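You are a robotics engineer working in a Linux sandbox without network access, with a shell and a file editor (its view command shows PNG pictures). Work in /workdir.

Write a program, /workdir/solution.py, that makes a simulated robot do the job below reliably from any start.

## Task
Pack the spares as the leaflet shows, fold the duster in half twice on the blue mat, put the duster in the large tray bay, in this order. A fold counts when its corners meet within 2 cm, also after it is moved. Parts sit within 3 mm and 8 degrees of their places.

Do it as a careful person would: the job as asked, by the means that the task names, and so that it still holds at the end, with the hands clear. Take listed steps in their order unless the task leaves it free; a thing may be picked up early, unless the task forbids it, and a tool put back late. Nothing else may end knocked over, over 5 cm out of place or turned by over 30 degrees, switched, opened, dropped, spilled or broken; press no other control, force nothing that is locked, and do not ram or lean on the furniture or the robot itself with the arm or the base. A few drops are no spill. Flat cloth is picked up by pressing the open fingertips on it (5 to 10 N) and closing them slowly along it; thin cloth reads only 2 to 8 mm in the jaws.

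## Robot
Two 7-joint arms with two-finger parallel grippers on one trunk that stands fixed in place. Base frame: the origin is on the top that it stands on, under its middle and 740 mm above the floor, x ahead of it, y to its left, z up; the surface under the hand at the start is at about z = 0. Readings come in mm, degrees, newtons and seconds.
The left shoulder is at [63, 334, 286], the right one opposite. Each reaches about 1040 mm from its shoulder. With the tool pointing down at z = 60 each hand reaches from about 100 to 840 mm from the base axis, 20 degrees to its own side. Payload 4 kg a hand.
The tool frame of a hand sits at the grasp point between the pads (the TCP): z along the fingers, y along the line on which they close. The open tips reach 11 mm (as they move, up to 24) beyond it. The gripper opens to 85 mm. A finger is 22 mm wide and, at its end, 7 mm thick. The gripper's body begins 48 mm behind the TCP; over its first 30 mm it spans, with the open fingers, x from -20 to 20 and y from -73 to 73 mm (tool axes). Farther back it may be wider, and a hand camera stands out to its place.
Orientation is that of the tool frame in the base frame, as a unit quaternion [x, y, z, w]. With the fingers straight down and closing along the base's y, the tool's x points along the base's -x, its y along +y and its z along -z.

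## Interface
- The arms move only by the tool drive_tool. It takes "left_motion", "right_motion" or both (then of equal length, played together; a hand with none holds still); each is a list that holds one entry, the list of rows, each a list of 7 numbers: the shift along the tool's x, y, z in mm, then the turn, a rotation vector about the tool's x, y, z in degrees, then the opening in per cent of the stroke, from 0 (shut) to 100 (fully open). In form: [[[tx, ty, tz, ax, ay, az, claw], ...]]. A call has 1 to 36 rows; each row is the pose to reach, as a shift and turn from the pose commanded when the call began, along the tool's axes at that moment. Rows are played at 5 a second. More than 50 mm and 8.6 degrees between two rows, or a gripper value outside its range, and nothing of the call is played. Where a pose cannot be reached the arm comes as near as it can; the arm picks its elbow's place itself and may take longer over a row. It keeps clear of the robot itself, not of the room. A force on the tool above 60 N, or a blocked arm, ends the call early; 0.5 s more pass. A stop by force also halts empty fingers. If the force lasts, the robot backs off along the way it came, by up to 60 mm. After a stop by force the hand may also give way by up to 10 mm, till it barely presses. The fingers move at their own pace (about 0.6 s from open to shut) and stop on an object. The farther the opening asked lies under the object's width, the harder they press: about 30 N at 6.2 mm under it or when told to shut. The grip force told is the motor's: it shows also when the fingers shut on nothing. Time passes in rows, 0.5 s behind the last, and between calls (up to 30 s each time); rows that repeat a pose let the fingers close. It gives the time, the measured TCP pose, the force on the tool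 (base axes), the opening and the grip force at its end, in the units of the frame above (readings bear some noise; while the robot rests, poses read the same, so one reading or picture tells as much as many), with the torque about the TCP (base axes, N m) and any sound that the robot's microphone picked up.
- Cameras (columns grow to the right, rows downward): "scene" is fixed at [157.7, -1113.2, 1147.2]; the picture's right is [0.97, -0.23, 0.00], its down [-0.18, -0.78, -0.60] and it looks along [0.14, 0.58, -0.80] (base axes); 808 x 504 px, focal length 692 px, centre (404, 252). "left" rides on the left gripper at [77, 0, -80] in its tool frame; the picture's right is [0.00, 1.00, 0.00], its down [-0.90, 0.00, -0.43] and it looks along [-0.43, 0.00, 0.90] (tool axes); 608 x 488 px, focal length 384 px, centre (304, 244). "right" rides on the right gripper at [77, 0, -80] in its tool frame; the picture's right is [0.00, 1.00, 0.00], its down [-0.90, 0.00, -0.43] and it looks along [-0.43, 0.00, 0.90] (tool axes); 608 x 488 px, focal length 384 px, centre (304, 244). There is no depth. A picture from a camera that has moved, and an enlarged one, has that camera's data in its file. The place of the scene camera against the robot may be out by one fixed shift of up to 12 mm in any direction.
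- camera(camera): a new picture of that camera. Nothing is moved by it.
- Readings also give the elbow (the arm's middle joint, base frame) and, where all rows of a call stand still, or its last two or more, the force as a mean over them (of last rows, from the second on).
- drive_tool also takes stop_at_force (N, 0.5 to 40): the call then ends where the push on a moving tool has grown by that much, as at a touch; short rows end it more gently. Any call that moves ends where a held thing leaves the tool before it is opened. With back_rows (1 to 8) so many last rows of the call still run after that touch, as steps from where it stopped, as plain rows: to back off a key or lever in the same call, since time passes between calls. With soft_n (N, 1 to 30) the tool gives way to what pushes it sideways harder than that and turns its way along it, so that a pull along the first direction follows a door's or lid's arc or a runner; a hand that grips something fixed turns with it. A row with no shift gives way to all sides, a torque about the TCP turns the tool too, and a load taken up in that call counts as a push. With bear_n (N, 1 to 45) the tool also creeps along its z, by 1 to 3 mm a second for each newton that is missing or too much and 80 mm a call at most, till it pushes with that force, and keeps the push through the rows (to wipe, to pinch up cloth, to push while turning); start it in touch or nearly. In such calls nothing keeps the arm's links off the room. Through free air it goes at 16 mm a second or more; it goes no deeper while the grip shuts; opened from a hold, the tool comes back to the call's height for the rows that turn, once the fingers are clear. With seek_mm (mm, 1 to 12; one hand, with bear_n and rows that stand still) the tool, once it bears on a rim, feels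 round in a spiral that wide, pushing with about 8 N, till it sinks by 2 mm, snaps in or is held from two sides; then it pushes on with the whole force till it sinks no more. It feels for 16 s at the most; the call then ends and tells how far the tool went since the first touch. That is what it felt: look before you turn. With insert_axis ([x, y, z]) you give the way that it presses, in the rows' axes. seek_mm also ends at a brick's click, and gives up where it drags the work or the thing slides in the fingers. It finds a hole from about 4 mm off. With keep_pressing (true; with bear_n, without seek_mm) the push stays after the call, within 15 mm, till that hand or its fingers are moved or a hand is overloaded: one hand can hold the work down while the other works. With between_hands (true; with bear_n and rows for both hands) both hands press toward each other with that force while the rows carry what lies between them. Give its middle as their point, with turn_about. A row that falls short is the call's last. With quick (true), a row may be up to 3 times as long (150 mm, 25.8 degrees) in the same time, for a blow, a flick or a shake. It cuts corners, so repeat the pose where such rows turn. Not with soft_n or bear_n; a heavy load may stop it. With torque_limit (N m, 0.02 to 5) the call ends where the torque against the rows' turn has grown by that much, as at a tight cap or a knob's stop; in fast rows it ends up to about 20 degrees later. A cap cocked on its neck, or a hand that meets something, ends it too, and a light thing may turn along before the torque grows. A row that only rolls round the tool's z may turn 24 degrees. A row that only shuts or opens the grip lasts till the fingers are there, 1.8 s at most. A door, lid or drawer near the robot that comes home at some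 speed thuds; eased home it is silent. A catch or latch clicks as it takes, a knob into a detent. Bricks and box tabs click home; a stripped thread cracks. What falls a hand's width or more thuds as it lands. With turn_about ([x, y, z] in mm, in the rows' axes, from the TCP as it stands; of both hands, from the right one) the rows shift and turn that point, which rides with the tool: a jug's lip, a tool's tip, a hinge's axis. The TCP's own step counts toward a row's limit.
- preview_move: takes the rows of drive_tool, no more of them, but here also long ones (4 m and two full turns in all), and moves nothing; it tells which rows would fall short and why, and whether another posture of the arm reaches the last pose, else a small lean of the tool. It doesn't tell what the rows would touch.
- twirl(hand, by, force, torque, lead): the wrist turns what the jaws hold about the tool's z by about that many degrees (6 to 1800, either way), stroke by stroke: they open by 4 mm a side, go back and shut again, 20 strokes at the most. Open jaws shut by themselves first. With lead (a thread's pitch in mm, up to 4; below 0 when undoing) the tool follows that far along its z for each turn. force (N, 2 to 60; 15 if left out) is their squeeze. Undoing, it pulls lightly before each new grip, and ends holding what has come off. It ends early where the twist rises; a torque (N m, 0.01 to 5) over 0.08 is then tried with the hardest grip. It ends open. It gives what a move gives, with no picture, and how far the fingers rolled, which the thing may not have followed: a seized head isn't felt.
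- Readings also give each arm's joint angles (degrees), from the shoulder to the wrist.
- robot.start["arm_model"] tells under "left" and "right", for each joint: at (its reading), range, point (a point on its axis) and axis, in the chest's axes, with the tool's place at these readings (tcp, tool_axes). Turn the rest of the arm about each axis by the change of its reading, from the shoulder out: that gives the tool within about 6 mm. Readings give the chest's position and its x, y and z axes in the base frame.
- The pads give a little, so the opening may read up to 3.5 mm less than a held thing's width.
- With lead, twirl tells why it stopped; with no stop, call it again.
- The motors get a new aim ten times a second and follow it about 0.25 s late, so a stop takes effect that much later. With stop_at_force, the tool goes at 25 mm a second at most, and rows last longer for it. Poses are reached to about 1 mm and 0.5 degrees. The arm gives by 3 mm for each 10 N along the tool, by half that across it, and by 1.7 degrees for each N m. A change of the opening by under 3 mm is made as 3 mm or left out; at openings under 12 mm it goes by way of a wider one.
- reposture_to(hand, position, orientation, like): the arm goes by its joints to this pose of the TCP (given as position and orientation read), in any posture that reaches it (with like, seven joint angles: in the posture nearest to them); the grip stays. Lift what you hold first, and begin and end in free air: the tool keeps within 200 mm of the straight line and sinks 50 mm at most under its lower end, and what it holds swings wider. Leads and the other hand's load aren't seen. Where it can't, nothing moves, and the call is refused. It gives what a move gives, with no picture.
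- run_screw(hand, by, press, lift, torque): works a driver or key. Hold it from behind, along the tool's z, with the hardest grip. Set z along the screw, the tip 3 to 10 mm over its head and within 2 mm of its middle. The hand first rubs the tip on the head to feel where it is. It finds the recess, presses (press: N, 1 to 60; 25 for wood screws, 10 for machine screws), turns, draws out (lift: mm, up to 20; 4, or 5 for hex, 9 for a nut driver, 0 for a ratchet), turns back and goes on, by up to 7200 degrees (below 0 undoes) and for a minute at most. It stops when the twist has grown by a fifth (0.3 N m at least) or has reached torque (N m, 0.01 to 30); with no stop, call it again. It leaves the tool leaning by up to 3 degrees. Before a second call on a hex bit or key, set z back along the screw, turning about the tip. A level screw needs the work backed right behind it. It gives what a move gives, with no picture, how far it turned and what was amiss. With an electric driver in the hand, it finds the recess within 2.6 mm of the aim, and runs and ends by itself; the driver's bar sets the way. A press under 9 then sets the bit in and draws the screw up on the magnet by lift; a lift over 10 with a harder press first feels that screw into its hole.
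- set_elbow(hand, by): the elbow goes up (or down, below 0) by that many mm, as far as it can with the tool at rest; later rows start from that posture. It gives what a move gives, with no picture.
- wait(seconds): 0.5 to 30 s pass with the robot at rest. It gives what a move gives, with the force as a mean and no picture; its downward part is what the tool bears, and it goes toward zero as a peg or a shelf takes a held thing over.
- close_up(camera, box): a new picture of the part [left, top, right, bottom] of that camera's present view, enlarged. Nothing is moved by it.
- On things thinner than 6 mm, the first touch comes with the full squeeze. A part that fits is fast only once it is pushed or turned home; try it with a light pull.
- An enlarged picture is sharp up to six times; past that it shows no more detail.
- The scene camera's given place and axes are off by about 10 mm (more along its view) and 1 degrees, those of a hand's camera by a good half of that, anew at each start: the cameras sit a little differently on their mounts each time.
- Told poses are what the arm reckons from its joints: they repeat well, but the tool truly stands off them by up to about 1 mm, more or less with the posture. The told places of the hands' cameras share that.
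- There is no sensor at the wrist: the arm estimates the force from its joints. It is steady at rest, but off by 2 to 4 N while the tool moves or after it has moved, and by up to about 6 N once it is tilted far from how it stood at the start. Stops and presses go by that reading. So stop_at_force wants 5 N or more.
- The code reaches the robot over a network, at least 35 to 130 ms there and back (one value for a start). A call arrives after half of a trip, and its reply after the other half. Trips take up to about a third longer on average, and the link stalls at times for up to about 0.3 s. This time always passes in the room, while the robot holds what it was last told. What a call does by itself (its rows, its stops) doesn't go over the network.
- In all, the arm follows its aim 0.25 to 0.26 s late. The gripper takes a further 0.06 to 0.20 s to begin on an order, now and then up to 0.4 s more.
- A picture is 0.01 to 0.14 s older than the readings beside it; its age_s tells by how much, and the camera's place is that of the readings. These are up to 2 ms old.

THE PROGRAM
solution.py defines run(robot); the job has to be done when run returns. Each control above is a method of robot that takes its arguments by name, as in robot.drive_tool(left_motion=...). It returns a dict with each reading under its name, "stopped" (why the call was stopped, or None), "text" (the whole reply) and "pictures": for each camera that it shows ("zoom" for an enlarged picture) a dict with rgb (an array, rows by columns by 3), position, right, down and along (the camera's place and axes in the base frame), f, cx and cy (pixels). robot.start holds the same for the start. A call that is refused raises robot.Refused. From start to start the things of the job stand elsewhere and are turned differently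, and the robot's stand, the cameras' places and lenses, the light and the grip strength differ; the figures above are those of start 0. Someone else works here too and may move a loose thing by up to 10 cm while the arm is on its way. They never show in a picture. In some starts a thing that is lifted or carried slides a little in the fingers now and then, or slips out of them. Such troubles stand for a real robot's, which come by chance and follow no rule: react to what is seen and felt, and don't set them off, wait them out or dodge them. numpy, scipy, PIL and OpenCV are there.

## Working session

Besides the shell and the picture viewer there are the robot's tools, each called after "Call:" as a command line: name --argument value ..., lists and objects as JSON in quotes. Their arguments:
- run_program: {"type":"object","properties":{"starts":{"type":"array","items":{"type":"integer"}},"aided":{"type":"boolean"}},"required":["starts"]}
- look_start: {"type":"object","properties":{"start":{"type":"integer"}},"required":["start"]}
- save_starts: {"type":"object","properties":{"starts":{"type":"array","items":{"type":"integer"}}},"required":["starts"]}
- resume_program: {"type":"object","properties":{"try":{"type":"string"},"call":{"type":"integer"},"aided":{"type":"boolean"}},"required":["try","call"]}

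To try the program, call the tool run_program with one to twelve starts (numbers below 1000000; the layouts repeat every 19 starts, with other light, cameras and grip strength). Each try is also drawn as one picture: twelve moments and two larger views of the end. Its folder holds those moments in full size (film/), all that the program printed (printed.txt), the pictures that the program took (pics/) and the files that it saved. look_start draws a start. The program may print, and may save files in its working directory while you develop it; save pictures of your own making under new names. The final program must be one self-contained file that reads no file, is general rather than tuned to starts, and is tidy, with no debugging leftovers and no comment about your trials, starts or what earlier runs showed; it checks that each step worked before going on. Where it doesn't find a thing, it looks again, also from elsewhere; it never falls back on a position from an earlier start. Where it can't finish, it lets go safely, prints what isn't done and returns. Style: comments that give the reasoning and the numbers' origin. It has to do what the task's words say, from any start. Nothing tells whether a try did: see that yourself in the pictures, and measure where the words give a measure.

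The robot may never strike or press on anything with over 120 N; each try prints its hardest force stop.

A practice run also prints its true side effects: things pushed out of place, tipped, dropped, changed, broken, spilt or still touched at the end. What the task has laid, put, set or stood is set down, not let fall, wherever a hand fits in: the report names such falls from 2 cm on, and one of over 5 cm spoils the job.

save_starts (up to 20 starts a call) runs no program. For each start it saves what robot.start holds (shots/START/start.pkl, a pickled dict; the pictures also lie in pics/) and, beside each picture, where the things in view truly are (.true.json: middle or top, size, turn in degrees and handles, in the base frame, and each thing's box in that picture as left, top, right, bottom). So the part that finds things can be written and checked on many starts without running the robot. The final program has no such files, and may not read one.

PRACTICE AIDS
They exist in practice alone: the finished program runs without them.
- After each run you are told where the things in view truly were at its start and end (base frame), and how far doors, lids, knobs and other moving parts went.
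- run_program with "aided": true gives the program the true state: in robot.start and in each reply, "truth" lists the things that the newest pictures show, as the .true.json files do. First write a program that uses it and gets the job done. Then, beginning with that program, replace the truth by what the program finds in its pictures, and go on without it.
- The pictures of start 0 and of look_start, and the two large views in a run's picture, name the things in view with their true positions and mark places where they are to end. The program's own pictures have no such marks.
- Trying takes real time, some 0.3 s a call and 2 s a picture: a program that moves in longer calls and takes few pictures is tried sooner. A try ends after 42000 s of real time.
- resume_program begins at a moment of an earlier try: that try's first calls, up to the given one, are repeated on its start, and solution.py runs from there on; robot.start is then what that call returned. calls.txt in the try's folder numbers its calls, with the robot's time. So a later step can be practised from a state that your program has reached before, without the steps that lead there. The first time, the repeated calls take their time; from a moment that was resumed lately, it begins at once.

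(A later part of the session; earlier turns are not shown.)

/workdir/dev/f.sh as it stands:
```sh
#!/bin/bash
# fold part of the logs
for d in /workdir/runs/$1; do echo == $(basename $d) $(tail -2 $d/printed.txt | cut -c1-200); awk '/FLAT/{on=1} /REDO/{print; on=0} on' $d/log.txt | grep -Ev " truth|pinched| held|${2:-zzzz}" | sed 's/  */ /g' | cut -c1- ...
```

Call:
run_program --starts '[44,45,46,47,48,49,50,51,52,53,54,55]' --aided true

```text
start 44: the program ran to its end; ended at 620 s after 386 calls; force stops 0; side effects: none; picture: runs/190_start44/film.png
truly, at the start (base frame, mm): spares tray middle [389.0, -438.0, 12.0], turned -45.0 degrees; red wire nozzle middle [615.0, -474.0, 23.0], turned -31.0 degrees; yellow wire nozzle middle [413.0, -666.0, 23.0], turned -77.0 degrees; green wire nozzle middle [561.0, -465.0, 23.0], turned -75.0 degrees; spare sensor middle [615.0, -416.0, 23.0], turned -34.0 degrees; oil dropper middle [577.0, -654.0, 37.0], turned -20.0 degrees; grease pot middle [475.0, -701.0, 16.0], turned -46.0 degrees; test wire spool middle [552.0, -525.0, 17.0], turned -35.0 degrees; fuse pack middle [452.0, -638.0, 16.0], turned -69.0 degrees; duster middle [184.0, -192.0, 23.0], its own corners [[86.0, -217.0, 16.0], [173.0, -241.0, 5.0], [193.0, -240.0, 18.0], [220.0, -118.0, 4.0]], 24% lying open; blue mat top [159.0, -201.0, 3.0], turned -45.0 degrees; large tray bay top [344.0, -483.0, 4.0], turned -45.0 degrees; leaflet middle [606.0, -135.0, 133.0], turned -55.0 degrees
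truly, at the end (base frame, mm): spares tray middle [389.0, -440.0, 12.0], turned -45.0 degrees; red wire nozzle middle [378.0, -336.0, 27.0], turned -32.0 degrees; yellow wire nozzle middle [416.0, -374.0, 27.0], turned -77.0 degrees; green wire nozzle middle [455.0, -413.0, 27.0], turned -77.0 degrees; spare sensor middle [493.0, -452.0, 27.0], turned -33.0 degrees; oil dropper middle [423.0, -291.0, 41.0], turned -20.0 degrees; grease pot middle [462.0, -329.0, 20.0], turned -45.0 degrees; test wire spool middle [499.0, -368.0, 21.0], turned -34.0 degrees; fuse pack middle [538.0, -406.0, 20.0], turned -44.0 degrees; duster middle [353.0, -495.0, 9.0], its own corners [[356.0, -400.0, 12.0], [357.0, -414.0, 14.0], [349.0, -403.0, 7.0], [356.0, -403.0, 8.0]], 27% lying open; blue mat top [159.0, -201.0, 3.0], turned -45.0 degrees; large tray bay top [344.0, -484.0, 4.0], turned -45.0 degrees; leaflet middle [606.0, -135.0, 133.0], turned -55.0 degrees
packed 274

start 45: the program ran to its end; ended at 906 s after 576 calls; force stops 0; side effects: none; picture: runs/190_start45/film.png
truly, at the start (base frame, mm): spares tray middle [354.0, -403.0, 12.0], turned -45.0 degrees; red wire nozzle middle [575.0, -561.0, 23.0], turned -18.0 degrees; yellow wire nozzle middle [359.0, -650.0, 23.0], turned -48.0 degrees; green wire nozzle middle [539.0, -516.0, 23.0], turned -22.0 degrees; spare sensor middle [571.0, -323.0, 23.0], turned -23.0 degrees; oil dropper middle [484.0, -583.0, 37.0], turned -52.0 degrees; grease pot middle [453.0, -638.0, 16.0], turned -64.0 degrees; test wire spool middle [504.0, -468.0, 17.0], turned -46.0 degrees; fuse pack middle [433.0, -551.0, 16.0], turned -58.0 degrees; duster middle [148.0, -157.0, 23.0], its own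 corners [[51.0, -182.0, 16.0], [137.0, -205.0, 5.0], [158.0, -205.0, 18.0], [185.0, -83.0, 4.0]], 24% lying open; blue mat top [124.0, -166.0, 3.0], turned -45.0 degrees; large tray bay top [309.0, -448.0, 4.0], turned -45.0 degrees; leaflet middle [614.0, -134.0, 133.0], turned -49.0 degrees
truly, at the end (base frame, mm): spares tray middle [354.0, -403.0, 12.0], turned -45.0 degrees; red wire nozzle middle [343.0, -300.0, 27.0], turned -18.0 degrees; yellow wire nozzle middle [381.0, -337.0, 27.0], turned -48.0 degrees; green wire nozzle middle [419.0, -375.0, 27.0], turned -22.0 degrees; spare sensor middle [458.0, -414.0, 27.0], turned -23.0 degrees; oil dropper middle [390.0, -255.0, 41.0], turned 10.0 degrees; grease pot middle [427.0, -292.0, 20.0], turned -44.0 degrees; test wire spool middle [466.0, -330.0, 21.0], turned -46.0 degrees; fuse pack middle [504.0, -369.0, 20.0], turned -45.0 degrees; duster middle [306.0, -462.0, 10.0], its own corners [[279.0, -380.0, 14.0], [286.0, -376.0, 12.0], [294.0, -372.0, 9.0], [278.0, -374.0, 12.0]], 26% lying open; blue mat top [124.0, -166.0, 3.0], turned -45.0 degrees; large tray bay top [310.0, -448.0, 4.0], turned -45.0 degrees; leaflet middle [614.0, -134.0, 133.0], turned -49.0 degrees
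PACK FAILED the test wire spool does not stay in its holder

start 46: the program ran to its end; ended at 744 s after 490 calls; force stops 0; side effects: none; picture: runs/190_start46/film.png
truly, at the start (base frame, mm): spares tray middle [389.0, -438.0, 12.0], turned -45.0 degrees; red wire nozzle middle [523.0, -565.0, 23.0], turned -50.0 degrees; yellow wire nozzle middle [429.0, -642.0, 23.0], turned -41.0 degrees; green wire nozzle middle [532.0, -613.0, 23.0], turned -33.0 degrees; spare sensor middle [596.0, -472.0, 23.0], turned -55.0 degrees; oil dropper middle [643.0, -579.0, 37.0], turned -14.0 degrees; grease pot middle [455.0, -700.0, 16.0], turned -74.0 degrees; test wire spool middle [551.0, -527.0, 17.0], turned -66.0 degrees; fuse pack middle [458.0, -602.0, 16.0], turned -45.0 degrees; duster middle [184.0, -192.0, 23.0], its own corners [[86.0, -217.0, 16.0], [173.0, -241.0, 5.0], [193.0, -240.0, 18.0], [220.0, -118.0, 4.0]], 24% lying open; blue mat top [159.0, -202.0, 3.0], turned -45.0 degrees; large tray bay top [344.0, -483.0, 4.0], turned -45.0 degrees; leaflet middle [577.0, -136.0, 133.0], turned -48.0 degrees
truly, at the end (base frame, mm): spares tray middle [391.0, -439.0, 12.0], turned -47.0 degrees; red wire nozzle middle [522.0, -561.0, 23.0], turned -53.0 degrees; yellow wire nozzle middle [430.0, -646.0, 23.0], turned -45.0 degrees; green wire nozzle middle [446.0, -623.0, 9.0], turned -156.0 degrees; spare sensor middle [496.0, -453.0, 27.0], turned -56.0 degrees; oil dropper middle [430.0, -290.0, 41.0], turned -16.0 degrees; grease pot middle [468.0, -330.0, 20.0], turned -44.0 degrees; test wire spool middle [505.0, -369.0, 21.0], turned -44.0 degrees; fuse pack middle [541.0, -408.0, 20.0], turned -47.0 degrees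; duster middle [245.0, -163.0, 6.0], its own corners [[186.0, -21.0, 6.0], [385.0, -215.0, 4.0], [386.0, -226.0, 6.0], [197.0, -23.0, 4.0]], 49% lying open; blue mat top [159.0, -202.0, 3.0], turned -45.0 degrees; large tray bay top [345.0, -482.0, 4.0], turned -47.0 degrees; leaflet middle [577.0, -136.0, 133.0], turned -48.0 degrees
PACK FAILED the green nozzle could not be packed

start 47: the program ran to its end; ended at 620 s after 385 calls; force stops 0; side effects: none; picture: runs/190_start47/film.png
truly, at the start (base frame, mm): spares tray middle [354.0, -403.0, 12.0], turned -45.0 degrees; red wire nozzle middle [556.0, -579.0, 23.0], turned -59.0 degrees; yellow wire nozzle middle [342.0, -650.0, 23.0], turned -50.0 degrees; green wire nozzle middle [552.0, -517.0, 23.0], turned -19.0 degrees; spare sensor middle [527.0, -463.0, 23.0], turned -31.0 degrees; oil dropper middle [606.0, -474.0, 37.0], turned -43.0 degrees; grease pot middle [410.0, -589.0, 16.0], turned -84.0 degrees; test wire spool middle [490.0, -496.0, 17.0], turned -53.0 degrees; fuse pack middle [462.0, -541.0, 16.0], turned -55.0 degrees; duster middle [148.0, -157.0, 23.0], its own corners [[51.0, -182.0, 16.0], [137.0, -205.0, 5.0], [158.0, -205.0, 18.0], [185.0, -83.0, 4.0]], 24% lying open; blue mat top [124.0, -166.0, 3.0], turned -45.0 degrees; large tray bay top [309.0, -448.0, 4.0], turned -45.0 degrees; leaflet middle [575.0, -81.0, 133.0], turned -63.0 degrees
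truly, at the end (base frame, mm): spares tray middle [354.0, -402.0, 12.0], turned -45.0 degrees; red wire nozzle middle [342.0, -298.0, 27.0], turned -59.0 degrees; yellow wire nozzle middle [382.0, -336.0, 27.0], turned -50.0 degrees; green wire nozzle middle [420.0, -374.0, 27.0], turned -18.0 degrees; spare sensor middle [458.0, -413.0, 27.0], turned -32.0 degrees; oil dropper middle [388.0, -253.0, 41.0], turned -44.0 degrees; grease pot middle [427.0, -291.0, 20.0], turned -45.0 degrees; test wire spool middle [464.0, -329.0, 21.0], turned -2.0 degrees; fuse pack middle [503.0, -368.0, 20.0], turned -45.0 degrees; duster middle [313.0, -444.0, 10.0], its own corners [[303.0, -353.0, 23.0], [303.0, -352.0, 7.0], [299.0, -348.0, 5.0], [333.0, -365.0, 14.0]], 27% lying open; blue mat top [124.0, -166.0, 3.0], turned -45.0 degrees; large tray bay top [309.0, -447.0, 4.0], turned -45.0 degrees; leaflet middle [575.0, -81.0, 133.0], turned -63.0 degrees
packed 267

start 48: the program ran to its end; ended at 889 s after 489 calls; force stops 0; side effects: none; picture: runs/190_start48/film.png
truly, at the start (base frame, mm): spares tray middle [354.0, -403.0, 12.0], turned -45.0 degrees; red wire nozzle middle [553.0, -585.0, 23.0], turned -61.0 degrees; yellow wire nozzle middle [408.0, -583.0, 23.0], turned -62.0 degrees; green wire nozzle middle [376.0, -639.0, 23.0], turned -57.0 degrees; spare sensor middle [549.0, -464.0, 23.0], turned -45.0 degrees; oil dropper middle [599.0, -555.0, 37.0], turned -60.0 degrees; grease pot middle [427.0, -663.0, 16.0], turned -32.0 degrees; test wire spool middle [489.0, -510.0, 17.0], turned -55.0 degrees; fuse pack middle [451.0, -550.0, 16.0], turned -40.0 degrees; duster middle [148.0, -157.0, 23.0], its own corners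 [[51.0, -182.0, 16.0], [137.0, -205.0, 5.0], [158.0, -205.0, 18.0], [185.0, -83.0, 4.0]], 24% lying open; blue mat top [124.0, -166.0, 3.0], turned -45.0 degrees; large tray bay top [309.0, -448.0, 4.0], turned -45.0 degrees; leaflet middle [590.0, -187.0, 133.0], turned -44.0 degrees
truly, at the end (base frame, mm): spares tray middle [343.0, -402.0, 12.0], turned -46.0 degrees; red wire nozzle middle [334.0, -298.0, 27.0], turned -61.0 degrees; yellow wire nozzle middle [371.0, -337.0, 27.0], turned -61.0 degrees; green wire nozzle middle [409.0, -376.0, 27.0], turned -56.0 degrees; spare sensor middle [447.0, -415.0, 27.0], turned -45.0 degrees; oil dropper middle [380.0, -254.0, 41.0], turned -60.0 degrees; grease pot middle [417.0, -293.0, 20.0], turned -46.0 degrees; test wire spool middle [458.0, -334.0, 27.0], turned -7.0 degrees; fuse pack middle [492.0, -370.0, 20.0], turned -45.0 degrees; duster middle [188.0, -152.0, 6.0], its own corners [[181.0, -341.0, 4.0], [378.0, -158.0, 4.0], [191.0, 40.0, 14.0], [31.0, -151.0, 23.0]], 96% lying open; blue mat top [124.0, -166.0, 3.0], turned -45.0 degrees; large tray bay top [298.0, -446.0, 4.0], turned -46.0 degrees; leaflet middle [591.0, -187.0, 133.0], turned -45.0 degrees
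PACK FAILED the test wire spool was not found
the duster could not be spread flat

start 49: the program ran to its end; ended at 838 s after 540 calls; force stops 0; side effects: none; picture: runs/190_start49/film.png
truly, at the start (base frame, mm): spares tray middle [354.0, -403.0, 12.0], turned -45.0 degrees; red wire nozzle middle [521.0, -623.0, 23.0], turned -38.0 degrees; yellow wire nozzle middle [402.0, -568.0, 23.0], turned -74.0 degrees; green wire nozzle middle [565.0, -534.0, 23.0], turned -72.0 degrees; spare sensor middle [593.0, -405.0, 23.0], turned -43.0 degrees; oil dropper middle [672.0, -420.0, 37.0], turned -43.0 degrees; grease pot middle [377.0, -630.0, 16.0], turned -66.0 degrees; test wire spool middle [503.0, -507.0, 17.0], turned -62.0 degrees; fuse pack middle [476.0, -572.0, 16.0], turned -38.0 degrees; duster middle [148.0, -157.0, 23.0], its own corners [[51.0, -182.0, 16.0], [137.0, -205.0, 5.0], [158.0, -205.0, 18.0], [185.0, -83.0, 4.0]], 24% lying open; blue mat top [124.0, -166.0, 3.0], turned -45.0 degrees; large tray bay top [309.0, -448.0, 4.0], turned -45.0 degrees; leaflet middle [603.0, -113.0, 133.0], turned -47.0 degrees
truly, at the end (base frame, mm): spares tray middle [349.0, -407.0, 12.0], turned -45.0 degrees; red wire nozzle middle [337.0, -303.0, 27.0], turned -37.0 degrees; yellow wire nozzle middle [375.0, -341.0, 27.0], turned -77.0 degrees; green wire nozzle middle [414.0, -379.0, 27.0], turned -72.0 degrees; spare sensor middle [452.0, -417.0, 27.0], turned -42.0 degrees; oil dropper middle [383.0, -258.0, 41.0], turned -119.0 degrees; grease pot middle [421.0, -296.0, 20.0], turned -47.0 degrees; test wire spool middle [459.0, -333.0, 21.0], turned -62.0 degrees; fuse pack middle [499.0, -372.0, 20.0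], turned -45.0 degrees; duster middle [321.0, -467.0, 10.0], its own corners [[318.0, -378.0, 23.0], [327.0, -386.0, 5.0], [311.0, -377.0, 5.0], [317.0, -373.0, 16.0]], 26% lying open; blue mat top [124.0, -166.0, 3.0], turned -45.0 degrees; large tray bay top [305.0, -452.0, 4.0], turned -45.0 degrees; leaflet middle [603.0, -113.0, 133.0], turned -47.0 degrees
packed 453

start 50: the program ran to its end; ended at 738 s after 419 calls; force stops 0; side effects: none; picture: runs/190_start50/film.png
truly, at the start (base frame, mm): spares tray middle [354.0, -403.0, 12.0], turned -45.0 degrees; red wire nozzle middle [525.0, -610.0, 23.0], turned -6.0 degrees; yellow wire nozzle middle [372.0, -654.0, 23.0], turned -81.0 degrees; green wire nozzle middle [570.0, -536.0, 23.0], turned -37.0 degrees; spare sensor middle [568.0, -404.0, 23.0], turned -69.0 degrees; oil dropper middle [628.0, -465.0, 37.0], turned -70.0 degrees; grease pot middle [453.0, -645.0, 16.0], turned -52.0 degrees; test wire spool middle [482.0, -499.0, 17.0], turned -47.0 degrees; fuse pack middle [417.0, -584.0, 16.0], turned -64.0 degrees; duster middle [148.0, -157.0, 23.0], its own corners [[51.0, -182.0, 16.0], [137.0, -205.0, 5.0], [158.0, -205.0, 18.0], [185.0, -83.0, 4.0]], 24% lying open; blue mat top [124.0, -166.0, 3.0], turned -45.0 degrees; large tray bay top [309.0, -448.0, 4.0], turned -45.0 degrees; leaflet middle [591.0, -110.0, 133.0], turned -61.0 degrees
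truly, at the end (base frame, mm): spares tray middle [353.0, -402.0, 12.0], turned -45.0 degrees; red wire nozzle middle [343.0, -298.0, 27.0], turned -6.0 degrees; yellow wire nozzle middle [381.0, -336.0, 27.0], turned -81.0 degrees; green wire nozzle middle [419.0, -374.0, 27.0], turned -37.0 degrees; spare sensor middle [458.0, -413.0, 27.0], turned -69.0 degrees; oil dropper middle [387.0, -253.0, 41.0], turned -70.0 degrees; grease pot middle [425.0, -292.0, 20.0], turned -48.0 degrees; test wire spool middle [465.0, -329.0, 21.0], turned -47.0 degrees; fuse pack middle [503.0, -367.0, 20.0], turned -45.0 degrees; duster middle [150.0, -65.0, 8.0], its own corners [[155.0, 23.0, 4.0], [148.0, 31.0, 4.0], [126.0, 28.0, 8.0], [147.0, 27.0, 9.0]], 27% lying open; blue mat top [124.0, -166.0, 3.0], turned -45.0 degrees; large tray bay top [309.0, -447.0, 4.0], turned -45.0 degrees
packed 244

start 51: the program ran to its end; ended at 1074 s after 610 calls; force stops 0; side effects: none; picture: runs/190_start51/film.png
truly, at the start (base frame, mm): spares tray middle [354.0, -403.0, 12.0], turned -45.0 degrees; red wire nozzle middle [559.0, -437.0, 23.0], turned -19.0 degrees; yellow wire nozzle middle [373.0, -596.0, 23.0], turned -33.0 degrees; green wire nozzle middle [507.0, -633.0, 23.0], turned -28.0 degrees; spare sensor middle [578.0, -351.0, 23.0], turned -45.0 degrees; oil dropper middle [514.0, -552.0, 37.0], turned -20.0 degrees; grease pot middle [398.0, -645.0, 16.0], turned -48.0 degrees; test wire spool middle [493.0, -475.0, 17.0], turned -36.0 degrees; fuse pack middle [449.0, -601.0, 16.0], turned -58.0 degrees; duster middle [148.0, -157.0, 23.0], its own corners [[51.0, -182.0, 16.0], [137.0, -205.0, 5.0], [158.0, -205.0, 18.0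], [185.0, -83.0, 4.0]], 24% lying open; blue mat top [124.0, -166.0, 3.0], turned -45.0 degrees; large tray bay top [309.0, -448.0, 4.0], turned -45.0 degrees; leaflet middle [603.0, -146.0, 133.0], turned -39.0 degrees
truly, at the end (base frame, mm): spares tray middle [354.0, -401.0, 12.0], turned -45.0 degrees; red wire nozzle middle [342.0, -297.0, 27.0], turned -19.0 degrees; yellow wire nozzle middle [381.0, -335.0, 27.0], turned -33.0 degrees; green wire nozzle middle [419.0, -373.0, 27.0], turned -29.0 degrees; spare sensor middle [458.0, -411.0, 27.0], turned -76.0 degrees; oil dropper middle [388.0, -251.0, 41.0], turned -15.0 degrees; grease pot middle [426.0, -289.0, 20.0], turned -45.0 degrees; test wire spool middle [465.0, -327.0, 21.0], turned -35.0 degrees; fuse pack middle [503.0, -365.0, 20.0], turned -45.0 degrees; duster middle [286.0, -450.0, 10.0], its own corners [[292.0, -358.0, 16.0], [245.0, -372.0, 16.0], [285.0, -364.0, 18.0], [264.0, -356.0, 9.0]], 27% lying open; blue mat top [124.0, -166.0, 3.0], turned -45.0 degrees; large tray bay top [309.0, -446.0, 4.0], turned -45.0 degrees; leaflet middle [610.0, -142.0, 133.0], turned -41.0 degrees
PACK FAILED the test wire spool was not found

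start 52: the program ran to its end; ended at 661 s after 394 calls; force stops 0; side effects: none; picture: runs/190_start52/film.png
truly, at the start (base frame, mm): spares tray middle [354.0, -403.0, 12.0], turned -45.0 degrees; red wire nozzle middle [533.0, -617.0, 23.0], turned -32.0 degrees; yellow wire nozzle middle [360.0, -636.0, 23.0], turned -33.0 degrees; green wire nozzle middle [491.0, -592.0, 23.0], turned -45.0 degrees; spare sensor middle [532.0, -480.0, 23.0], turned -50.0 degrees; oil dropper middle [661.0, -452.0, 37.0], turned -53.0 degrees; grease pot middle [431.0, -642.0, 16.0], turned -54.0 degrees; test wire spool middle [595.0, -417.0, 17.0], turned -19.0 degrees; fuse pack middle [493.0, -501.0, 16.0], turned -59.0 degrees; duster middle [148.0, -157.0, 23.0], its own corners [[51.0, -182.0, 16.0], [137.0, -205.0, 5.0], [158.0, -205.0, 18.0], [185.0, -83.0, 4.0]], 24% lying open; blue mat top [124.0, -166.0, 3.0], turned -45.0 degrees; large tray bay top [309.0, -448.0, 4.0], turned -45.0 degrees; leaflet middle [593.0, -137.0, 133.0], turned -58.0 degrees
truly, at the end (base frame, mm): spares tray middle [350.0, -396.0, 12.0], turned -44.0 degrees; red wire nozzle middle [337.0, -292.0, 27.0], turned -32.0 degrees; yellow wire nozzle middle [376.0, -329.0, 27.0], turned -33.0 degrees; green wire nozzle middle [416.0, -367.0, 27.0], turned -45.0 degrees; spare sensor middle [454.0, -404.0, 27.0], turned -51.0 degrees; oil dropper middle [381.0, -247.0, 41.0], turned -55.0 degrees; grease pot middle [420.0, -283.0, 20.0], turned -44.0 degrees; test wire spool middle [459.0, -321.0, 21.0], turned -8.0 degrees; fuse pack middle [499.0, -358.0, 20.0], turned -44.0 degrees; duster middle [328.0, -456.0, 9.0], its own corners [[319.0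, -358.0, 5.0], [325.0, -364.0, 14.0], [349.0, -378.0, 5.0], [329.0, -371.0, 5.0]], 26% lying open; blue mat top [124.0, -166.0, 3.0], turned -45.0 degrees; large tray bay top [306.0, -442.0, 4.0], turned -44.0 degrees; leaflet middle [593.0, -137.0, 133.0], turned -58.0 degrees
packed 313

start 53: the program ran to its end; ended at 514 s after 326 calls; force stops 0; side effects: none; picture: runs/190_start53/film.png
truly, at the start (base frame, mm): spares tray middle [354.0, -403.0, 12.0], turned -45.0 degrees; red wire nozzle middle [513.0, -630.0, 23.0], turned -35.0 degrees; yellow wire nozzle middle [381.0, -624.0, 23.0], turned -56.0 degrees; green wire nozzle middle [582.0, -563.0, 23.0], turned -51.0 degrees; spare sensor middle [600.0, -420.0, 23.0], turned -26.0 degrees; oil dropper middle [652.0, -438.0, 37.0], turned -16.0 degrees; grease pot middle [445.0, -651.0, 16.0], turned -62.0 degrees; test wire spool middle [493.0, -518.0, 17.0], turned -52.0 degrees; fuse pack middle [449.0, -560.0, 16.0], turned -26.0 degrees; duster middle [148.0, -157.0, 23.0], its own corners [[51.0, -182.0, 16.0], [137.0, -205.0, 5.0], [158.0, -205.0, 18.0], [185.0, -83.0, 4.0]], 24% lying open; blue mat top [124.0, -166.0, 3.0], turned -45.0 degrees; large tray bay top [309.0, -448.0, 4.0], turned -45.0 degrees; leaflet middle [580.0, -145.0, 133.0], turned -46.0 degrees
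truly, at the end (base frame, mm): spares tray middle [357.0, -404.0, 12.0], turned -47.0 degrees; red wire nozzle middle [349.0, -300.0, 27.0], turned -35.0 degrees; yellow wire nozzle middle [387.0, -339.0, 27.0], turned -56.0 degrees; green wire nozzle middle [423.0, -378.0, 27.0], turned -51.0 degrees; spare sensor middle [461.0, -417.0, 27.0], turned -27.0 degrees; oil dropper middle [396.0, -255.0, 41.0], turned -18.0 degrees; grease pot middle [432.0, -296.0, 20.0], turned -44.0 degrees; test wire spool middle [470.0, -334.0, 21.0], turned -12.0 degrees; fuse pack middle [507.0, -373.0, 20.0], turned -47.0 degrees; duster middle [151.0, -69.0, 10.0], its own corners [[128.0, 18.0, 17.0], [155.0, 21.0, 7.0], [150.0, 16.0, 9.0], [131.0, 24.0, 4.0]], 27% lying open; blue mat top [124.0, -166.0, 3.0], turned -45.0 degrees; large tray bay top [311.0, -447.0, 4.0], turned -47.0 degrees; leaflet middle [580.0, -145.0, 133.0], turned -46.0 degrees
packed 276

start 54: the program ran to its end; ended at 972 s after 542 calls; force stops 0; side effects: none; picture: runs/190_start54/film.png
truly, at the start (base frame, mm): spares tray middle [354.0, -403.0, 12.0], turned -45.0 degrees; red wire nozzle middle [538.0, -580.0, 23.0], turned -46.0 degrees; yellow wire nozzle middle [400.0, -603.0, 23.0], turned -41.0 degrees; green wire nozzle middle [508.0, -629.0, 23.0], turned -16.0 degrees; spare sensor middle [611.0, -355.0, 23.0], turned -37.0 degrees; oil dropper middle [649.0, -448.0, 37.0], turned -8.0 degrees; grease pot middle [406.0, -674.0, 16.0], turned -32.0 degrees; test wire spool middle [490.0, -501.0, 17.0], turned -52.0 degrees; fuse pack middle [482.0, -567.0, 16.0], turned -61.0 degrees; duster middle [148.0, -157.0, 23.0], its own corners [[51.0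, -182.0, 16.0], [137.0, -205.0, 5.0], [158.0, -205.0, 18.0], [185.0, -83.0, 4.0]], 24% lying open; blue mat top [124.0, -166.0, 3.0], turned -45.0 degrees; large tray bay top [309.0, -448.0, 4.0], turned -45.0 degrees; leaflet middle [603.0, -126.0, 133.0], turned -52.0 degrees
truly, at the end (base frame, mm): spares tray middle [353.0, -403.0, 12.0], turned -45.0 degrees; red wire nozzle middle [341.0, -298.0, 27.0], turned -46.0 degrees; yellow wire nozzle middle [380.0, -337.0, 27.0], turned -40.0 degrees; green wire nozzle middle [418.0, -375.0, 27.0], turned -16.0 degrees; spare sensor middle [456.0, -413.0, 27.0], turned -36.0 degrees; oil dropper middle [387.0, -253.0, 41.0], turned -8.0 degrees; grease pot middle [425.0, -291.0, 20.0], turned -45.0 degrees; test wire spool middle [463.0, -329.0, 21.0], turned 13.0 degrees; fuse pack middle [501.0, -368.0, 20.0], turned -44.0 degrees; duster middle [191.0, -137.0, 5.0], its own corners [[192.0, 46.0, 4.0], [373.0, -131.0, 23.0], [188.0, -328.0, 4.0], [43.0, -136.0, 4.0]], 96% lying open; blue mat top [124.0, -166.0, 3.0], turned -45.0 degrees; large tray bay top [308.0, -447.0, 4.0], turned -45.0 degrees; leaflet middle [603.0, -126.0, 133.0], turned -52.0 degrees
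packed 310
the duster could not be spread flat

start 55: the program ran to its end; ended at 553 s after 340 calls; force stops 0; side effects: none; picture: runs/190_start55/film.png
truly, at the start (base frame, mm): spares tray middle [389.0, -438.0, 12.0], turned -45.0 degrees; red wire nozzle middle [565.0, -654.0, 23.0], turned -68.0 degrees; yellow wire nozzle middle [430.0, -607.0, 23.0], turned -25.0 degrees; green wire nozzle middle [585.0, -617.0, 23.0], turned -65.0 degrees; spare sensor middle [617.0, -457.0, 23.0], turned -24.0 degrees; oil dropper middle [612.0, -564.0, 37.0], turned -26.0 degrees; grease pot middle [404.0, -663.0, 16.0], turned -78.0 degrees; test wire spool middle [542.0, -519.0, 17.0], turned -28.0 degrees; fuse pack middle [501.0, -570.0, 16.0], turned -75.0 degrees; duster middle [184.0, -192.0, 23.0], its own corners [[86.0, -217.0, 16.0], [173.0, -241.0, 5.0], [193.0, -240.0, 18.0], [220.0, -118.0, 4.0]], 24% lying open; blue mat top [159.0, -201.0, 3.0], turned -45.0 degrees; large tray bay top [344.0, -483.0, 4.0], turned -45.0 degrees; leaflet middle [577.0, -175.0, 133.0], turned -51.0 degrees
truly, at the end (base frame, mm): spares tray middle [387.0, -440.0, 12.0], turned -49.0 degrees; red wire nozzle middle [385.0, -337.0, 27.0], turned -67.0 degrees; yellow wire nozzle middle [420.0, -377.0, 27.0], turned -25.0 degrees; green wire nozzle middle [454.0, -418.0, 27.0], turned -35.0 degrees; spare sensor middle [491.0, -459.0, 27.0], turned -27.0 degrees; oil dropper middle [433.0, -294.0, 41.0], turned -31.0 degrees; grease pot middle [468.0, -336.0, 20.0], turned -48.0 degrees; test wire spool middle [504.0, -376.0, 21.0], turned -29.0 degrees; fuse pack middle [539.0, -417.0, 20.0], turned -49.0 degrees; duster middle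 [246.0, -159.0, 6.0], its own corners [[388.0, -232.0, 4.0], [221.0, -14.0, 8.0], [183.0, -22.0, 4.0], [378.0, -202.0, 7.0]], 53% lying open; blue mat top [159.0, -201.0, 3.0], turned -45.0 degrees; large tray bay top [339.0, -481.0, 4.0], turned -49.0 degrees; leaflet middle [577.0, -176.0, 133.0], turned -50.0 degrees
packed 326
```

```bash
cd /workdir; bash dev/f.sh '190_*' 'arched|opened|gate|landed' 150
```

```text
== 190_start44 packed 274
[304] FLAT 455 156,-54,15 151,204,2 -110,203,1 -113,-66,4 |378
[320] measure [277.7 132.3 275.8 137.9] [3. 4.4 0.4 0.1] 3.59 True 159,149,16 163,160,20 -104,158,16 -110,142,18 |273
[322] corner 0 [168.4 163.2] [162.9 157.6] [162.5 158.6] 159,149,16 163,160,20 -104,158,16 -110,142,18 |273
[324] corner 1 [-109.2 155.8] [-102.5 155.5] [-101.2 157. ] 159,149,16 163,160,20 -104,158,16 -110,142,18 |273
[324] HALF 7.88 6.68 1.16 1.97 -0.93
[331] taken 61 13.42 3.2 122,136,21 142,131,14 -104,158,16 -110,142,18 |252
[338] turned 35 -98,136,23 -110,157,27 -105,157,17 -110,142,18 |25
[343] smoothed -105,145,12 -113,160,10 -106,158,8 -111,149,8 |17
[348] smoothed -107,149,14 -114,159,9 -106,158,6 -112,150,6 |13
[350] corner 1 [-109.2 155.8] [-104.2 151. ] [-110.8 159.3] -107,149,14 -114,159,9 -106,158,6 -112,150,6 |13
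[352] measure [137.6 142.4 140.2 141.6] [4.3 1.4 4. 3.5] 2.77 True -107,149,14 -114,159,9 -106,158,6 -112,150,6 |13
[354] corner 1 [-111.7 160.6] [-103.8 151.6] [-111.1 159.1] -107,149,14 -114,159,9 -106,158,6 -112,150,6 |13
[354] APART left 10.48 11.93 -107,149,14 -114,159,9 -106,158,6 -112,150,6 |13
[356] measure [137.4 142.2 140.8 141.3] [4. 0.9 4.1 3.8] 2.5 True -107,149,14 -114,159,9 -106,158,6 -112,150,6 |13
[361] !! right F [ 6.7 -5.5 10.4]
[365] taken 61 0 6.5 -110,144,14 -122,155,11 -117,153,6 -112,150,5 |16
[378] patted 288,-11,14 278,-2,12 280,-4,8 275,-9,7 |15
[378] STOWED True
[380] measure [136.2 142.2 135.3 138.9] [4.9 2.9 2.6 3.2] 3.54 True 288,-11,14 278,-2,12 280,-4,8 275,-9,7 |15
[382] corner 1 [276.3 -1.8] [283.3 -6. ] [276.7 -5.3] 288,-11,14 278,-2,12 280,-4,8 275,-9,7 |15
[384] measure [137.1 142.4 134.8 138.7] [4.8 3.1 2. 2.4] 3.24 True 288,-11,14 278,-2,12 280,-4,8 275,-9,7 |15
[386] corner 1 [275.7 -1.8] [285.3 -5.7] [277.2 -4.3] 288,-11,14 278,-2,12 280,-4,8 275,-9,7 |15
[386] APART right 8.23 10.36 288,-11,14 278,-2,12 280,-4,8 275,-9,7 |15
== 190_start45 PACK FAILED the test wire spool does not stay in its holder
[473] FLAT 690 179,-80,4 178,189,10 -97,192,7 -88,-69,4 |388
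[489] measure [287.3 136.6 271.9 132.4] [ 4.9 17.5 1. 0.9] 11.66 True 179,138,11 170,140,12 -103,143,14 -96,149,16 |282
[491] corner 0 [180.2 144.4] [169.2 140.4] [178.7 138.6] 179,138,11 170,140,12 -103,143,14 -96,149,16 |282
[493] corner 1 [-106.4 164.4] [-102.3 143.3] [-94.3 150. ] 179,138,11 170,140,12 -103,143,14 -96,149,16 |282
[493] HALF 11.72 21.51 9.66 10.43 -17.04
[500] taken 61 9.26 3.2 151,112,18 135,128,32 -103,143,14 -96,149,16 |256
[507] turned 35 -94,139,27 -96,144,28 -104,144,12 -97,152,13 |19
[512] smoothed -105,148,12 -102,146,12 -105,143,10 -96,153,12 |13
[517] smoothed -102,152,7 -102,149,8 -105,144,9 -97,155,8 |14
[519] corner 1 [-106.4 164.4] [-101.4 154.7] [-94.6 157.1] -102,152,7 -102,149,8 -105,144,9 -97,155,8 |14
[524] drawn [-5. 9.7] -106,163,17 -107,156,12 -108,149,10 -97,155,8 |15
[526] corner 1 [-106.4 164.4] [-105.5 163.4] [-105.9 163.4] -106,163,17 -107,156,12 -108,149,10 -97,155,8 |15
[528] measure [141.4 143.2 139.3 139. ] [1.7 1.1 7.8 0.6] 7.01 True -106,163,17 -107,156,12 -108,149,10 -97,155,8 |15
[530] corner 1 [-106.1 167.8] [-104.4 164.1] [-105.4 163.7] -106,163,17 -107,156,12 -108,149,10 -97,155,8 |15
[530] APART left 1.07 4.05 -106,163,17 -107,156,12 -108,149,10 -97,155,8 |15
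[532] measure [141.8 142.9 138.2 139.1] [2.2 1.5 6. 0.5] 5.37 True -106,163,17 -107,156,12 -108,149,10 -97,155,8 |15
[537] !! right F [ 3. -5.1 11.5]
[541] taken 61 0 9.6 -105,158,8 -105,154,9 -108,148,10 -97,155,8 |13
[554] patted 285,-8,10 281,-16,13 278,-22,15 274,-19,13 |17
[554] STOWED True
[556] measure [140.4 144.6 131.6 138.5] [ 1.1 12.9 0.4 1. ] 9.63 True 285,-8,10 281,-16,13 278,-22,15 274,-19,13 |17
[558] corner 1 [271.8 -5.7] [286. -8.7] [274.6 -20. ] 285,-8,10 281,-16,13 278,-22,15 274,-19,13 |17
[563] drawn 0 [-11.3 -11.3] 274,-17,9 272,-25,12 269,-33,15 264,-29,12 |18
[565] measure [140.5 143.8 132.3 137.8] [ 0.6 12.7 0.2 1.2] 8.85 True 274,-17,9 272,-25,12 269,-33,15 264,-29,12 |18
[567] corner 1 [261. -17.2] [276. -18.6] [265.1 -30.8] 274,-17,9 272,-25,12 269,-33,15 264,-29,12 |18
[572] drawn 0 [-10.9 -12.1] 265,-28,9 262,-36,12 260,-44,14 255,-40,12 |18
[574] measure [139.9 142.5 132.4 138.7] [ 0.8 12.4 0.6 1.7] 8.31 True 265,-28,9 262,-36,12 260,-44,14 255,-40,12 |18
[576] corner 1 [252. -29.] [266.3 -28.6] [256.5 -41.3] 265,-28,9 262,-36,12 260,-44,14 255,-40,12 |18
[576] APART right 16.08 14.29 265,-28,9 262,-36,12 260,-44,14 255,-40,12 |18
== 190_start46 PACK FAILED the green nozzle could not be packed
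[473] FLAT 701 170,-66,5 164,208,1 -101,209,1 -100,-64,4 |386
[490] measure [289.1 138.7 266.6 131.8] [ 8.6 13. 4.8 6.8] 9.38 True 181,142,6 172,149,4 -106,145,6 -96,151,4 |286
[490] REDO 744
== 190_start47 packed 267
[293] FLAT 440 163,-64,7 150,205,1 -126,189,4 -99,-75,4 |384
[308] measure [277.7 136.2 277.2 138.8] [4.8 3.6 1.4 2.1] 3.12 True 167,156,4 166,157,4 -107,157,7 -108,156,4 |275
[310] corner 0 [165.9 157.2] [163.2 154.5] [162. 155.2] 167,156,4 166,157,4 -107,157,7 -108,156,4 |275
[312] corner 1 [-111.7 156.1] [-109.7 154.1] [-108.7 154.6] 167,156,4 166,157,4 -107,157,7 -108,156,4 |275
[312] HALF 3.88 2.88 1.46 1.1 0.3
[319] taken 61 18.22 2.7 137,133,4 114,140,52 -107,157,7 -108,156,4 |246
[320] ?? cannot fall short: row 2, 3 (row 2: the arm would meet the robot's body; short by 4.0 mm and 1.0 degrees; another posture of the arm reaches 
[327] turned 20 -112,160,23 -115,156,23 -107,158,5 -108,156,4 |20
[332] smoothed -116,161,20 -118,160,17 -107,158,5 -108,156,4 |18
[337] smoothed -115,162,19 -119,161,16 -107,159,5 -108,156,4 |18
[339] corner 1 [-111.7 156.1] [-117.9 158.5] [-121.2 156.5] -115,162,19 -119,161,16 -107,159,5 -108,156,4 |18
[341] measure [140. 144.9 142.2 140.6] [1.9 1. 7.6 0.3] 6.38 True -115,162,19 -119,161,16 -107,159,5 -108,156,4 |18
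[343] corner 1 [-121.8 162.3] [-117.8 158. ] [-120.4 157.2] -115,162,19 -119,161,16 -107,159,5 -108,156,4 |18
[343] APART left 2.79 5.88 -115,162,19 -119,161,16 -107,159,5 -108,156,4 |18
[345] measure [139.8 144.8 142.5 139.3] [1.9 1.1 7.2 0.1] 5.94 True -115,162,19 -119,161,16 -107,159,5 -108,156,4 |18
[354] taken 61 0 9.4 -119,158,19 -128,159,14 -116,157,6 -110,157,4 |20
[367] patted 291,8,14 261,-4,23 261,-3,7 255,-3,5 |39
[367] STOWED True
[369] measure [151.6 148.9 132.9 134.7] [ 5.2 12.5 1.6 3.7] 9.19 True 291,8,14 261,-4,23 261,-3,7 255,-3,5 |39
[371] corner 1 [252.6 8.9] [290.7 6.4] [255.2 -3.5] 291,8,14 261,-4,23 261,-3,7 255,-3,5 |39
[372] ?? cannot fall short: row 4 (row 4: joint 4 at its end (1 is at the shoulder); short by 15.0 mm and 1.0 degrees; no clear posture reaches the la
[373] ?? cannot fall short: row 4 (row 4: joint 4 at its end (1 is at the shoulder); short by 11.0 mm and 1.0 degrees; no clear posture reaches the la
[373] no stroke
[374] drawn 1 [-35.5 -10. ] 291,8,14 261,-4,23 261,-3,7 255,-3,5 |39
[376] measure [151.2 150. 133. 134.3] [ 5. 13.4 2.4 3.7] 9.81 True 291,8,14 261,-4,23 261,-3,7 255,-3,5 |39
[378] corner 1 [252.9 9.8] [291. 6.8] [255. -4.1] 291,8,14 261,-4,23 261,-3,7 255,-3,5 |39
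[379] ?? cannot fall short: row 4 (row 4: joint 4 at its end (1 is at the shoulder); short by 15.0 mm and 1.0 degrees; no clear posture reaches the la
[380] ?? cannot fall short: row 4 (row 4: joint 4 at its end (1 is at the shoulder); short by 11.0 mm and 1.0 degrees; no clear posture reaches the la
[380] no stroke
[381] drawn 1 [-36. -10.9] 291,8,14 261,-4,23 261,-3,7 255,-3,5 |39
[383] measure [151.1 150.2 133.5 133.9] [ 4.3 13.2 2.3 4. ] 10.22 True 291,8,14 261,-4,23 261,-3,7 255,-3,5 |39
[385] corner 1 [253.1 10.1] [290.5 6.8] [255.1 -3.3] 291,8,14 261,-4,23 261,-3,7 255,-3,5 |39
[385] APART right 36.77 37.55 291,8,14 261,-4,23 261,-3,7 255,-3,5 |39
== 190_start48 PACK FAILED the test wire spool was not found the duster could not be spread flat
== 190_start49 packed 453
[446] FLAT 655 162,-62,11 138,193,4 -116,189,4 -109,-79,4 |374
[462] measure [278.8 132.4 274.5 133.7] [7.7 3.8 2. 1.9] 11.26 True 176,150,4 161,158,4 -102,154,17 -99,152,15 |279
[464] corner 0 [174.2 154.7] [160.6 154.2] [175.1 148.1] 176,150,4 161,158,4 -102,154,17 -99,152,15 |279
[466] corner 1 [-104.6 156.7] [-102.7 151.6] [-103.6 150.2] 176,150,4 161,158,4 -102,154,17 -99,152,15 |279
[466] HALF 13.63 5.39 15.73 1.73 -13.66
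[473] taken 61 10.64 8.7 145,120,16 144,131,26 -102,154,17 -99,152,15 |249
[480] turned 35 -101,142,20 -97,157,16 -107,154,7 -99,157,7 |20
[485] smoothed -97,147,11 -97,159,13 -107,154,4 -100,158,5 |15
[490] smoothed -92,153,12 -97,158,12 -107,154,4 -100,158,5 |17
[492] corner 1 [-104.6 156.7] [-80.4 149.8] [-107.6 152.2] -92,153,12 -97,158,12 -107,154,4 -100,158,5 |17
[497] drawn [-24.3 6.8] -111,157,13 -114,162,13 -115,154,4 -100,158,4 |17
[499] corner 1 [-104.6 156.7] [-95.8 155.4] [-116.1 157.6] -111,157,13 -114,162,13 -115,154,4 -100,158,4 |17
[504] drawn [-8.8 1.3] -114,157,13 -116,161,13 -116,154,4 -100,158,4 |19
[506] measure [141.9 146.3 132.9 137.5] [5.2 3.6 8.5 0.4] 7.89 True -114,157,13 -116,161,13 -116,154,4 -100,158,4 |19
[508] corner 1 [-119.6 163.6] [-98.2 154.9] [-117.2 158.6] -114,157,13 -116,161,13 -116,154,4 -100,158,4 |19
[508] APART left 19.28 23.11 -114,157,13 -116,161,13 -116,154,4 -100,158,4 |19
[510] measure [141.2 146.1 134.5 137.6] [4.7 3.5 8. 0.5] 7.15 True -114,157,13 -116,161,13 -116,154,4 -100,158,4 |19
[515] !! right F [ 2.7 -3.7 11.4]
[519] taken 61 0 4.4 -108,156,22 -114,161,16 -116,154,4 -99,158,4 |20
[532] patted 288,-11,23 284,-8,16 283,-15,5 300,-10,5 |22
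[532] STOWED True
[534] measure [133.7 146.8 138.1 134. ] [2.7 3.4 8.5 0.6] 6.21 True 288,-11,23 284,-8,16 283,-15,5 300,-10,5 |22
[536] corner 1 [284.2 -1.3] [287.4 -10.2] [283.3 -9.3] 288,-11,23 284,-8,16 283,-15,5 300,-10,5 |22
[538] measure [134. 146.8 137.6 133.7] [2.2 3.8 8.8 0.8] 6.15 True 288,-11,23 284,-8,16 283,-15,5 300,-10,5 |22
[540] corner 1 [284. -1.3] [288.2 -9.7] [283.6 -8.3] 288,-11,23 284,-8,16 283,-15,5 300,-10,5 |22
[540] APART right 4.9 9.48 288,-11,23 284,-8,16 283,-15,5 300,-10,5 |22
== 190_start50 packed 244
[361] FLAT 613 161,-92,4 172,184,10 -102,192,9 -109,-76,4 |387
[377] measure [283.7 133.8 275.9 130.7] [7.1 2.6 3.5 1.2] 4.5 True 165,147,14 172,139,14 -99,158,20 -112,153,16 |284
[379] corner 0 [173. 146.5] [168.6 137.1] [161.9 145.6] 165,147,14 172,139,14 -99,158,20 -112,153,16 |284
[381] corner 1 [-110.6 153.9] [-101. 153.1] [-111.7 148.9] 165,147,14 172,139,14 -99,158,20 -112,153,16 |284
[381] HALF 10.36 9.63 10.82 11.49 17.52
[388] taken 61 11.06 3.1 140,137,19 133,132,17 -99,158,20 -111,152,16 |252
[389] ?? cannot fall short: row 2, 3 (row 2: the arm would meet the robot's body; short by 5.0 mm and 1.0 degrees; another posture of the arm reaches 
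[396] turned 20 -91,153,15 -109,141,20 -101,160,8 -112,157,7 |24
[401] smoothed -91,156,13 -113,144,12 -102,161,7 -112,157,5 |25
[406] smoothed -90,158,10 -113,144,11 -103,161,7 -112,157,5 |27
[408] corner 1 [-110.6 153.9] [-90. 154.8] [-112.1 154.9] -90,158,10 -113,144,11 -103,161,7 -112,157,5 |27
[413] drawn [-30.6 -0.7] -120,154,9 -136,140,8 -123,158,4 -112,157,4 |30
[415] corner 1 [-110.6 153.9] [-119.3 153.7] [-136.5 137.5] -120,154,9 -136,140,8 -123,158,4 -112,157,4 |30
[417] measure [159.9 144.1 133.7 138.2] [ 1.4 17.7 2.3 0.5] 13.66 True -120,154,9 -136,140,8 -123,158,4 -112,157,4 |30
[419] measure [160.8 145.5 133.2 138.2] [ 2.1 17.8 2.3 0.7] 13.52 True -120,154,9 -136,140,8 -123,158,4 -112,157,4 |30
[419] STOWED False
== 190_start51 PACK FAILED the test wire spool was not found
[508] FLAT 862 190,-20,4 150,250,4 -113,201,17 -68,-62,4 |380
[523] measure [282.4 133.4 274.4 140.3] [9.2 6.4 4.6 0.6] 7.46 True 167,159,13 174,137,10 -92,149,24 -106,151,8 |280
[525] corner 0 [172.7 164.4] [170.2 136.5] [162.2 158.8] 167,159,13 174,137,10 -92,149,24 -106,151,8 |280
[527] corner 1 [-109.6 154.4] [-106.4 150. ] [-107.4 148. ] 167,159,13 174,137,10 -92,149,24 -106,151,8 |280
[527] HALF 28 5.5 23.66 2.18 8.2
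[534] taken 61 9.9 4 123,157,11 117,134,9 -92,149,24 -105,151,8 |228
[541] turned 35 -101,141,29 -116,122,27 -93,149,24 -106,151,7 |37
[546] smoothed -104,150,18 -123,123,15 -95,154,19 -105,151,8 |42
[551] smoothed -104,151,15 -123,123,15 -96,156,16 -106,151,8 |42
[553] corner 1 [-109.6 154.4] [-106. 151.1] [-126.2 119.8] -104,151,15 -123,123,15 -96,156,16 -106,151,8 |42
[558] drawn [-13.6 3. ] -114,155,14 -128,123,13 -99,158,12 -106,151,9 |45
[560] corner 1 [-109.6 154.4] [-115.9 153.4] [-130.8 120.1] -114,155,14 -128,123,13 -99,158,12 -106,151,9 |45
[562] measure [155.5 151.1 135.4 133.4] [ 1.3 15.7 1.1 1. ] 12.79 True -114,155,14 -128,123,13 -99,158,12 -106,151,9 |45
[564] corner 1 [-133.4 156.5] [-116.8 151.2] [-129.5 120.2] -114,155,14 -128,123,13 -99,158,12 -106,151,9 |45
[564] APART left 33.53 17.46 -114,155,14 -128,123,13 -99,158,12 -106,151,9 |45
[566] measure [154.5 150.8 135.3 134.3] [ 1. 15. 0.6 1.3] 11.98 True -114,155,14 -128,123,13 -99,158,12 -106,151,9 |45
[575] taken 61 0 8.8 -91,168,18 -128,126,14 -97,158,16 -105,151,8 |56
[588] patted 303,13,15 269,-26,16 298,3,19 275,-2,8 |51
[588] STOWED True
[590] measure [142.6 154. 134.5 135.6] [ 0.3 17.1 4.9 0.2] 13.2 True 303,13,15 269,-26,16 298,3,19 275,-2,8 |51
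[592] corner 1 [271.2 14.5] [302.9 12.7] [275.7 -1.7] 303,13,15 269,-26,16 298,3,19 275,-2,8 |51
[597] drawn 0 [-27.2 -14.4] 279,-2,15 249,-41,16 277,-11,18 255,-17,9 |50
[599] measure [143.3 154.7 135.2 134.9] [ 0.5 17.3 4. 0.5] 13.31 True 279,-2,15 249,-41,16 277,-11,18 255,-17,9 |50
[601] corner 1 [248. -0.5] [277.6 -1.8] [253. -17.4] 279,-2,15 249,-41,16 277,-11,18 255,-17,9 |50
[606] drawn 0 [-24.5 -15.6] 256,-17,16 233,-60,16 255,-26,18 235,-35,9 |49
[608] measure [143.6 156. 135.8 134.3] [ 0.2 17.9 4.4 1.2] 13.33 True 256,-17,16 233,-60,16 255,-26,18 235,-35,9 |49
[610] corner 1 [225.3 -19.8] [254.2 -18. ] [233.9 -35.1] 256,-17,16 233,-60,16 255,-26,18 235,-35,9 |49
[610] APART right 26.6 29 256,-17,16 233,-60,16 255,-26,18 235,-35,9 |49
== 190_start52 packed 313
[296] FLAT 457 163,-68,4 155,207,3 -119,192,4 -105,-80,4 |387
[312] measure [276.1 136.5 277.6 136.5] [2.7 5.3 0.3 1.2] 3.44 True 167,156,11 167,158,14 -102,160,9 -107,155,9 |274
[314] corner 0 [166.5 158.5] [163.4 155.4] [165. 154.] 167,156,11 167,158,14 -102,160,9 -107,155,9 |274
[316] corner 1 [-109.6 158.7] [-105.4 156. ] [-109.2 152.7] 167,156,11 167,158,14 -102,160,9 -107,155,9 |274
[316] HALF 4.38 5.01 2.13 5 2.16
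[323] taken 61 8.93 7.6 138,139,6 139,142,9 -102,160,9 -107,155,9 |247
[330] turned 35 -33,156,15 -119,161,7 -106,159,6 -108,156,5 |86
[335] smoothed -100,154,9 -118,161,7 -106,159,6 -108,156,5 |19
[340] smoothed -95,161,9 -118,163,7 -106,159,6 -108,156,5 |24
[342] corner 1 [-109.6 158.7] [-79.6 159.8] [-119.1 159.7] -95,161,9 -118,163,7 -106,159,6 -108,156,5 |24
[347] drawn [-30.1 -1.2] -124,154,8 -145,154,4 -128,152,4 -108,156,4 |37
[349] corner 1 [-109.6 158.7] [-112.6 156.5] [-145.7 151.9] -124,154,8 -145,154,4 -128,152,4 -108,156,4 |37
[351] measure [151.3 139.6 142.9 143. ] [7.8 2.4 7.7 1.5] 6.1 True -124,154,8 -145,154,4 -128,152,4 -108,156,4 |37
[353] corner 1 [-146.6 153.3] [-108.9 156.7] [-146. 151.8] -124,154,8 -145,154,4 -128,152,4 -108,156,4 |37
[353] APART left 37.43 37.92 -124,154,8 -145,154,4 -128,152,4 -108,156,4 |37
[355] measure [151.3 139.4 143.1 142.4] [8.4 2.5 7.6 0.7] 6.06 True -124,154,8 -145,154,4 -128,152,4 -108,156,4 |37
[360] !! right F [ 4.8 -2.8 11. ]
[364] taken 61 0 4.9 -115,152,8 -136,152,4 -120,151,4 -102,155,4 |34
[377] patted 296,2,11 284,6,5 300,2,5 321,8,6 |38
[377] STOWED True
[379] measure [146.8 136.7 136.8 138.2] [4.9 3. 2.1 1.4] 3.31 True 296,2,11 284,6,5 300,2,5 321,8,6 |38
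[381] corner 1 [284.7 8.1] [295.4 1. ] [283.6 5.1] 296,2,11 284,6,5 300,2,5 321,8,6 |38
[386] drawn 1 [-11.8 4.1] 284,4,14 276,4,5 292,1,5 311,11,5 |36
[388] measure [145.4 136. 136.9 138.3] [6. 4.9 2.4 1.6] 3.86 True 284,4,14 276,4,5 292,1,5 311,11,5 |36
[390] corner 1 [278.6 8.2] [283.8 3. ] [276.1 3.3] 284,4,14 276,4,5 292,1,5 311,11,5 |36
[392] measure [145.7 136.4 137.5 138.2] [6. 5.3 2.2 1.9] 4.47 True 284,4,14 276,4,5 292,1,5 311,11,5 |36
[394] corner 1 [278.4 9. ] [283.6 3.7] [275.9 3.6] 284,4,14 276,4,5 292,1,5 311,11,5 |36
[394] APART right 7.73 7.38 284,4,14 276,4,5 292,1,5 311,11,5 |36
== 190_start53 packed 276
[276] FLAT 411 157,-72,4 161,193,8 -112,190,4 -106,-81,4 |382
[292] measure [284.6 130.9 276.5 132. ] [17.7 5.3 1.2 6.2] 12.26 True 163,144,18 175,137,10 -95,139,10 -109,145,13 |284
[294] corner 0 [176.4 156.1] [172.5 137. ] [160.7 143.9] 163,144,18 175,137,10 -95,139,10 -109,145,13 |284
[296] corner 1 [-108.2 152.5] [-103.7 148. ] [-108.6 145. ] 163,144,18 175,137,10 -95,139,10 -109,145,13 |284
[296] HALF 19.46 6.38 13.67 5.84 16.75
[303] taken 61 16.24 8 134,142,18 127,137,19 -95,139,10 -109,145,13 |243
[310] turned 35 -110,150,15 -126,131,19 -129,138,4 -109,146,11 |25
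[315] smoothed -110,151,9 -127,131,17 -129,138,4 -109,146,11 |27
[320] smoothed -110,153,7 -127,131,17 -129,138,4 -110,146,9 |29
[322] corner 1 [-108.2 152.5] [-109.4 153.6] [-129.6 138.2] -110,153,7 -127,131,17 -129,138,4 -110,146,9 |29
[324] measure [165. 146.9 130.1 134.5] [ 7.7 16.1 6.4 8. ] 12.71 True -110,153,7 -127,131,17 -129,138,4 -110,146,9 |29
[326] measure [164.8 146.6 130.7 134.9] [ 8.1 16. 6.5 6.7] 12.53 True -110,153,7 -127,131,17 -129,138,4 -110,146,9 |29
[326] STOWED False
== 190_start54 packed 310 the duster could not be spread flat
== 190_start55 packed 326
[324] FLAT 512 163,-70,11 183,191,4 -93,195,2 -93,-62,22 |375
[340] measure [297.1 154.5 280.2 127.7] [ 8.7 23.1 4.9 1.2] 19.05 True 156,153,7 184,138,4 -88,174,8 -109,142,4 |293
[340] REDO 553
```

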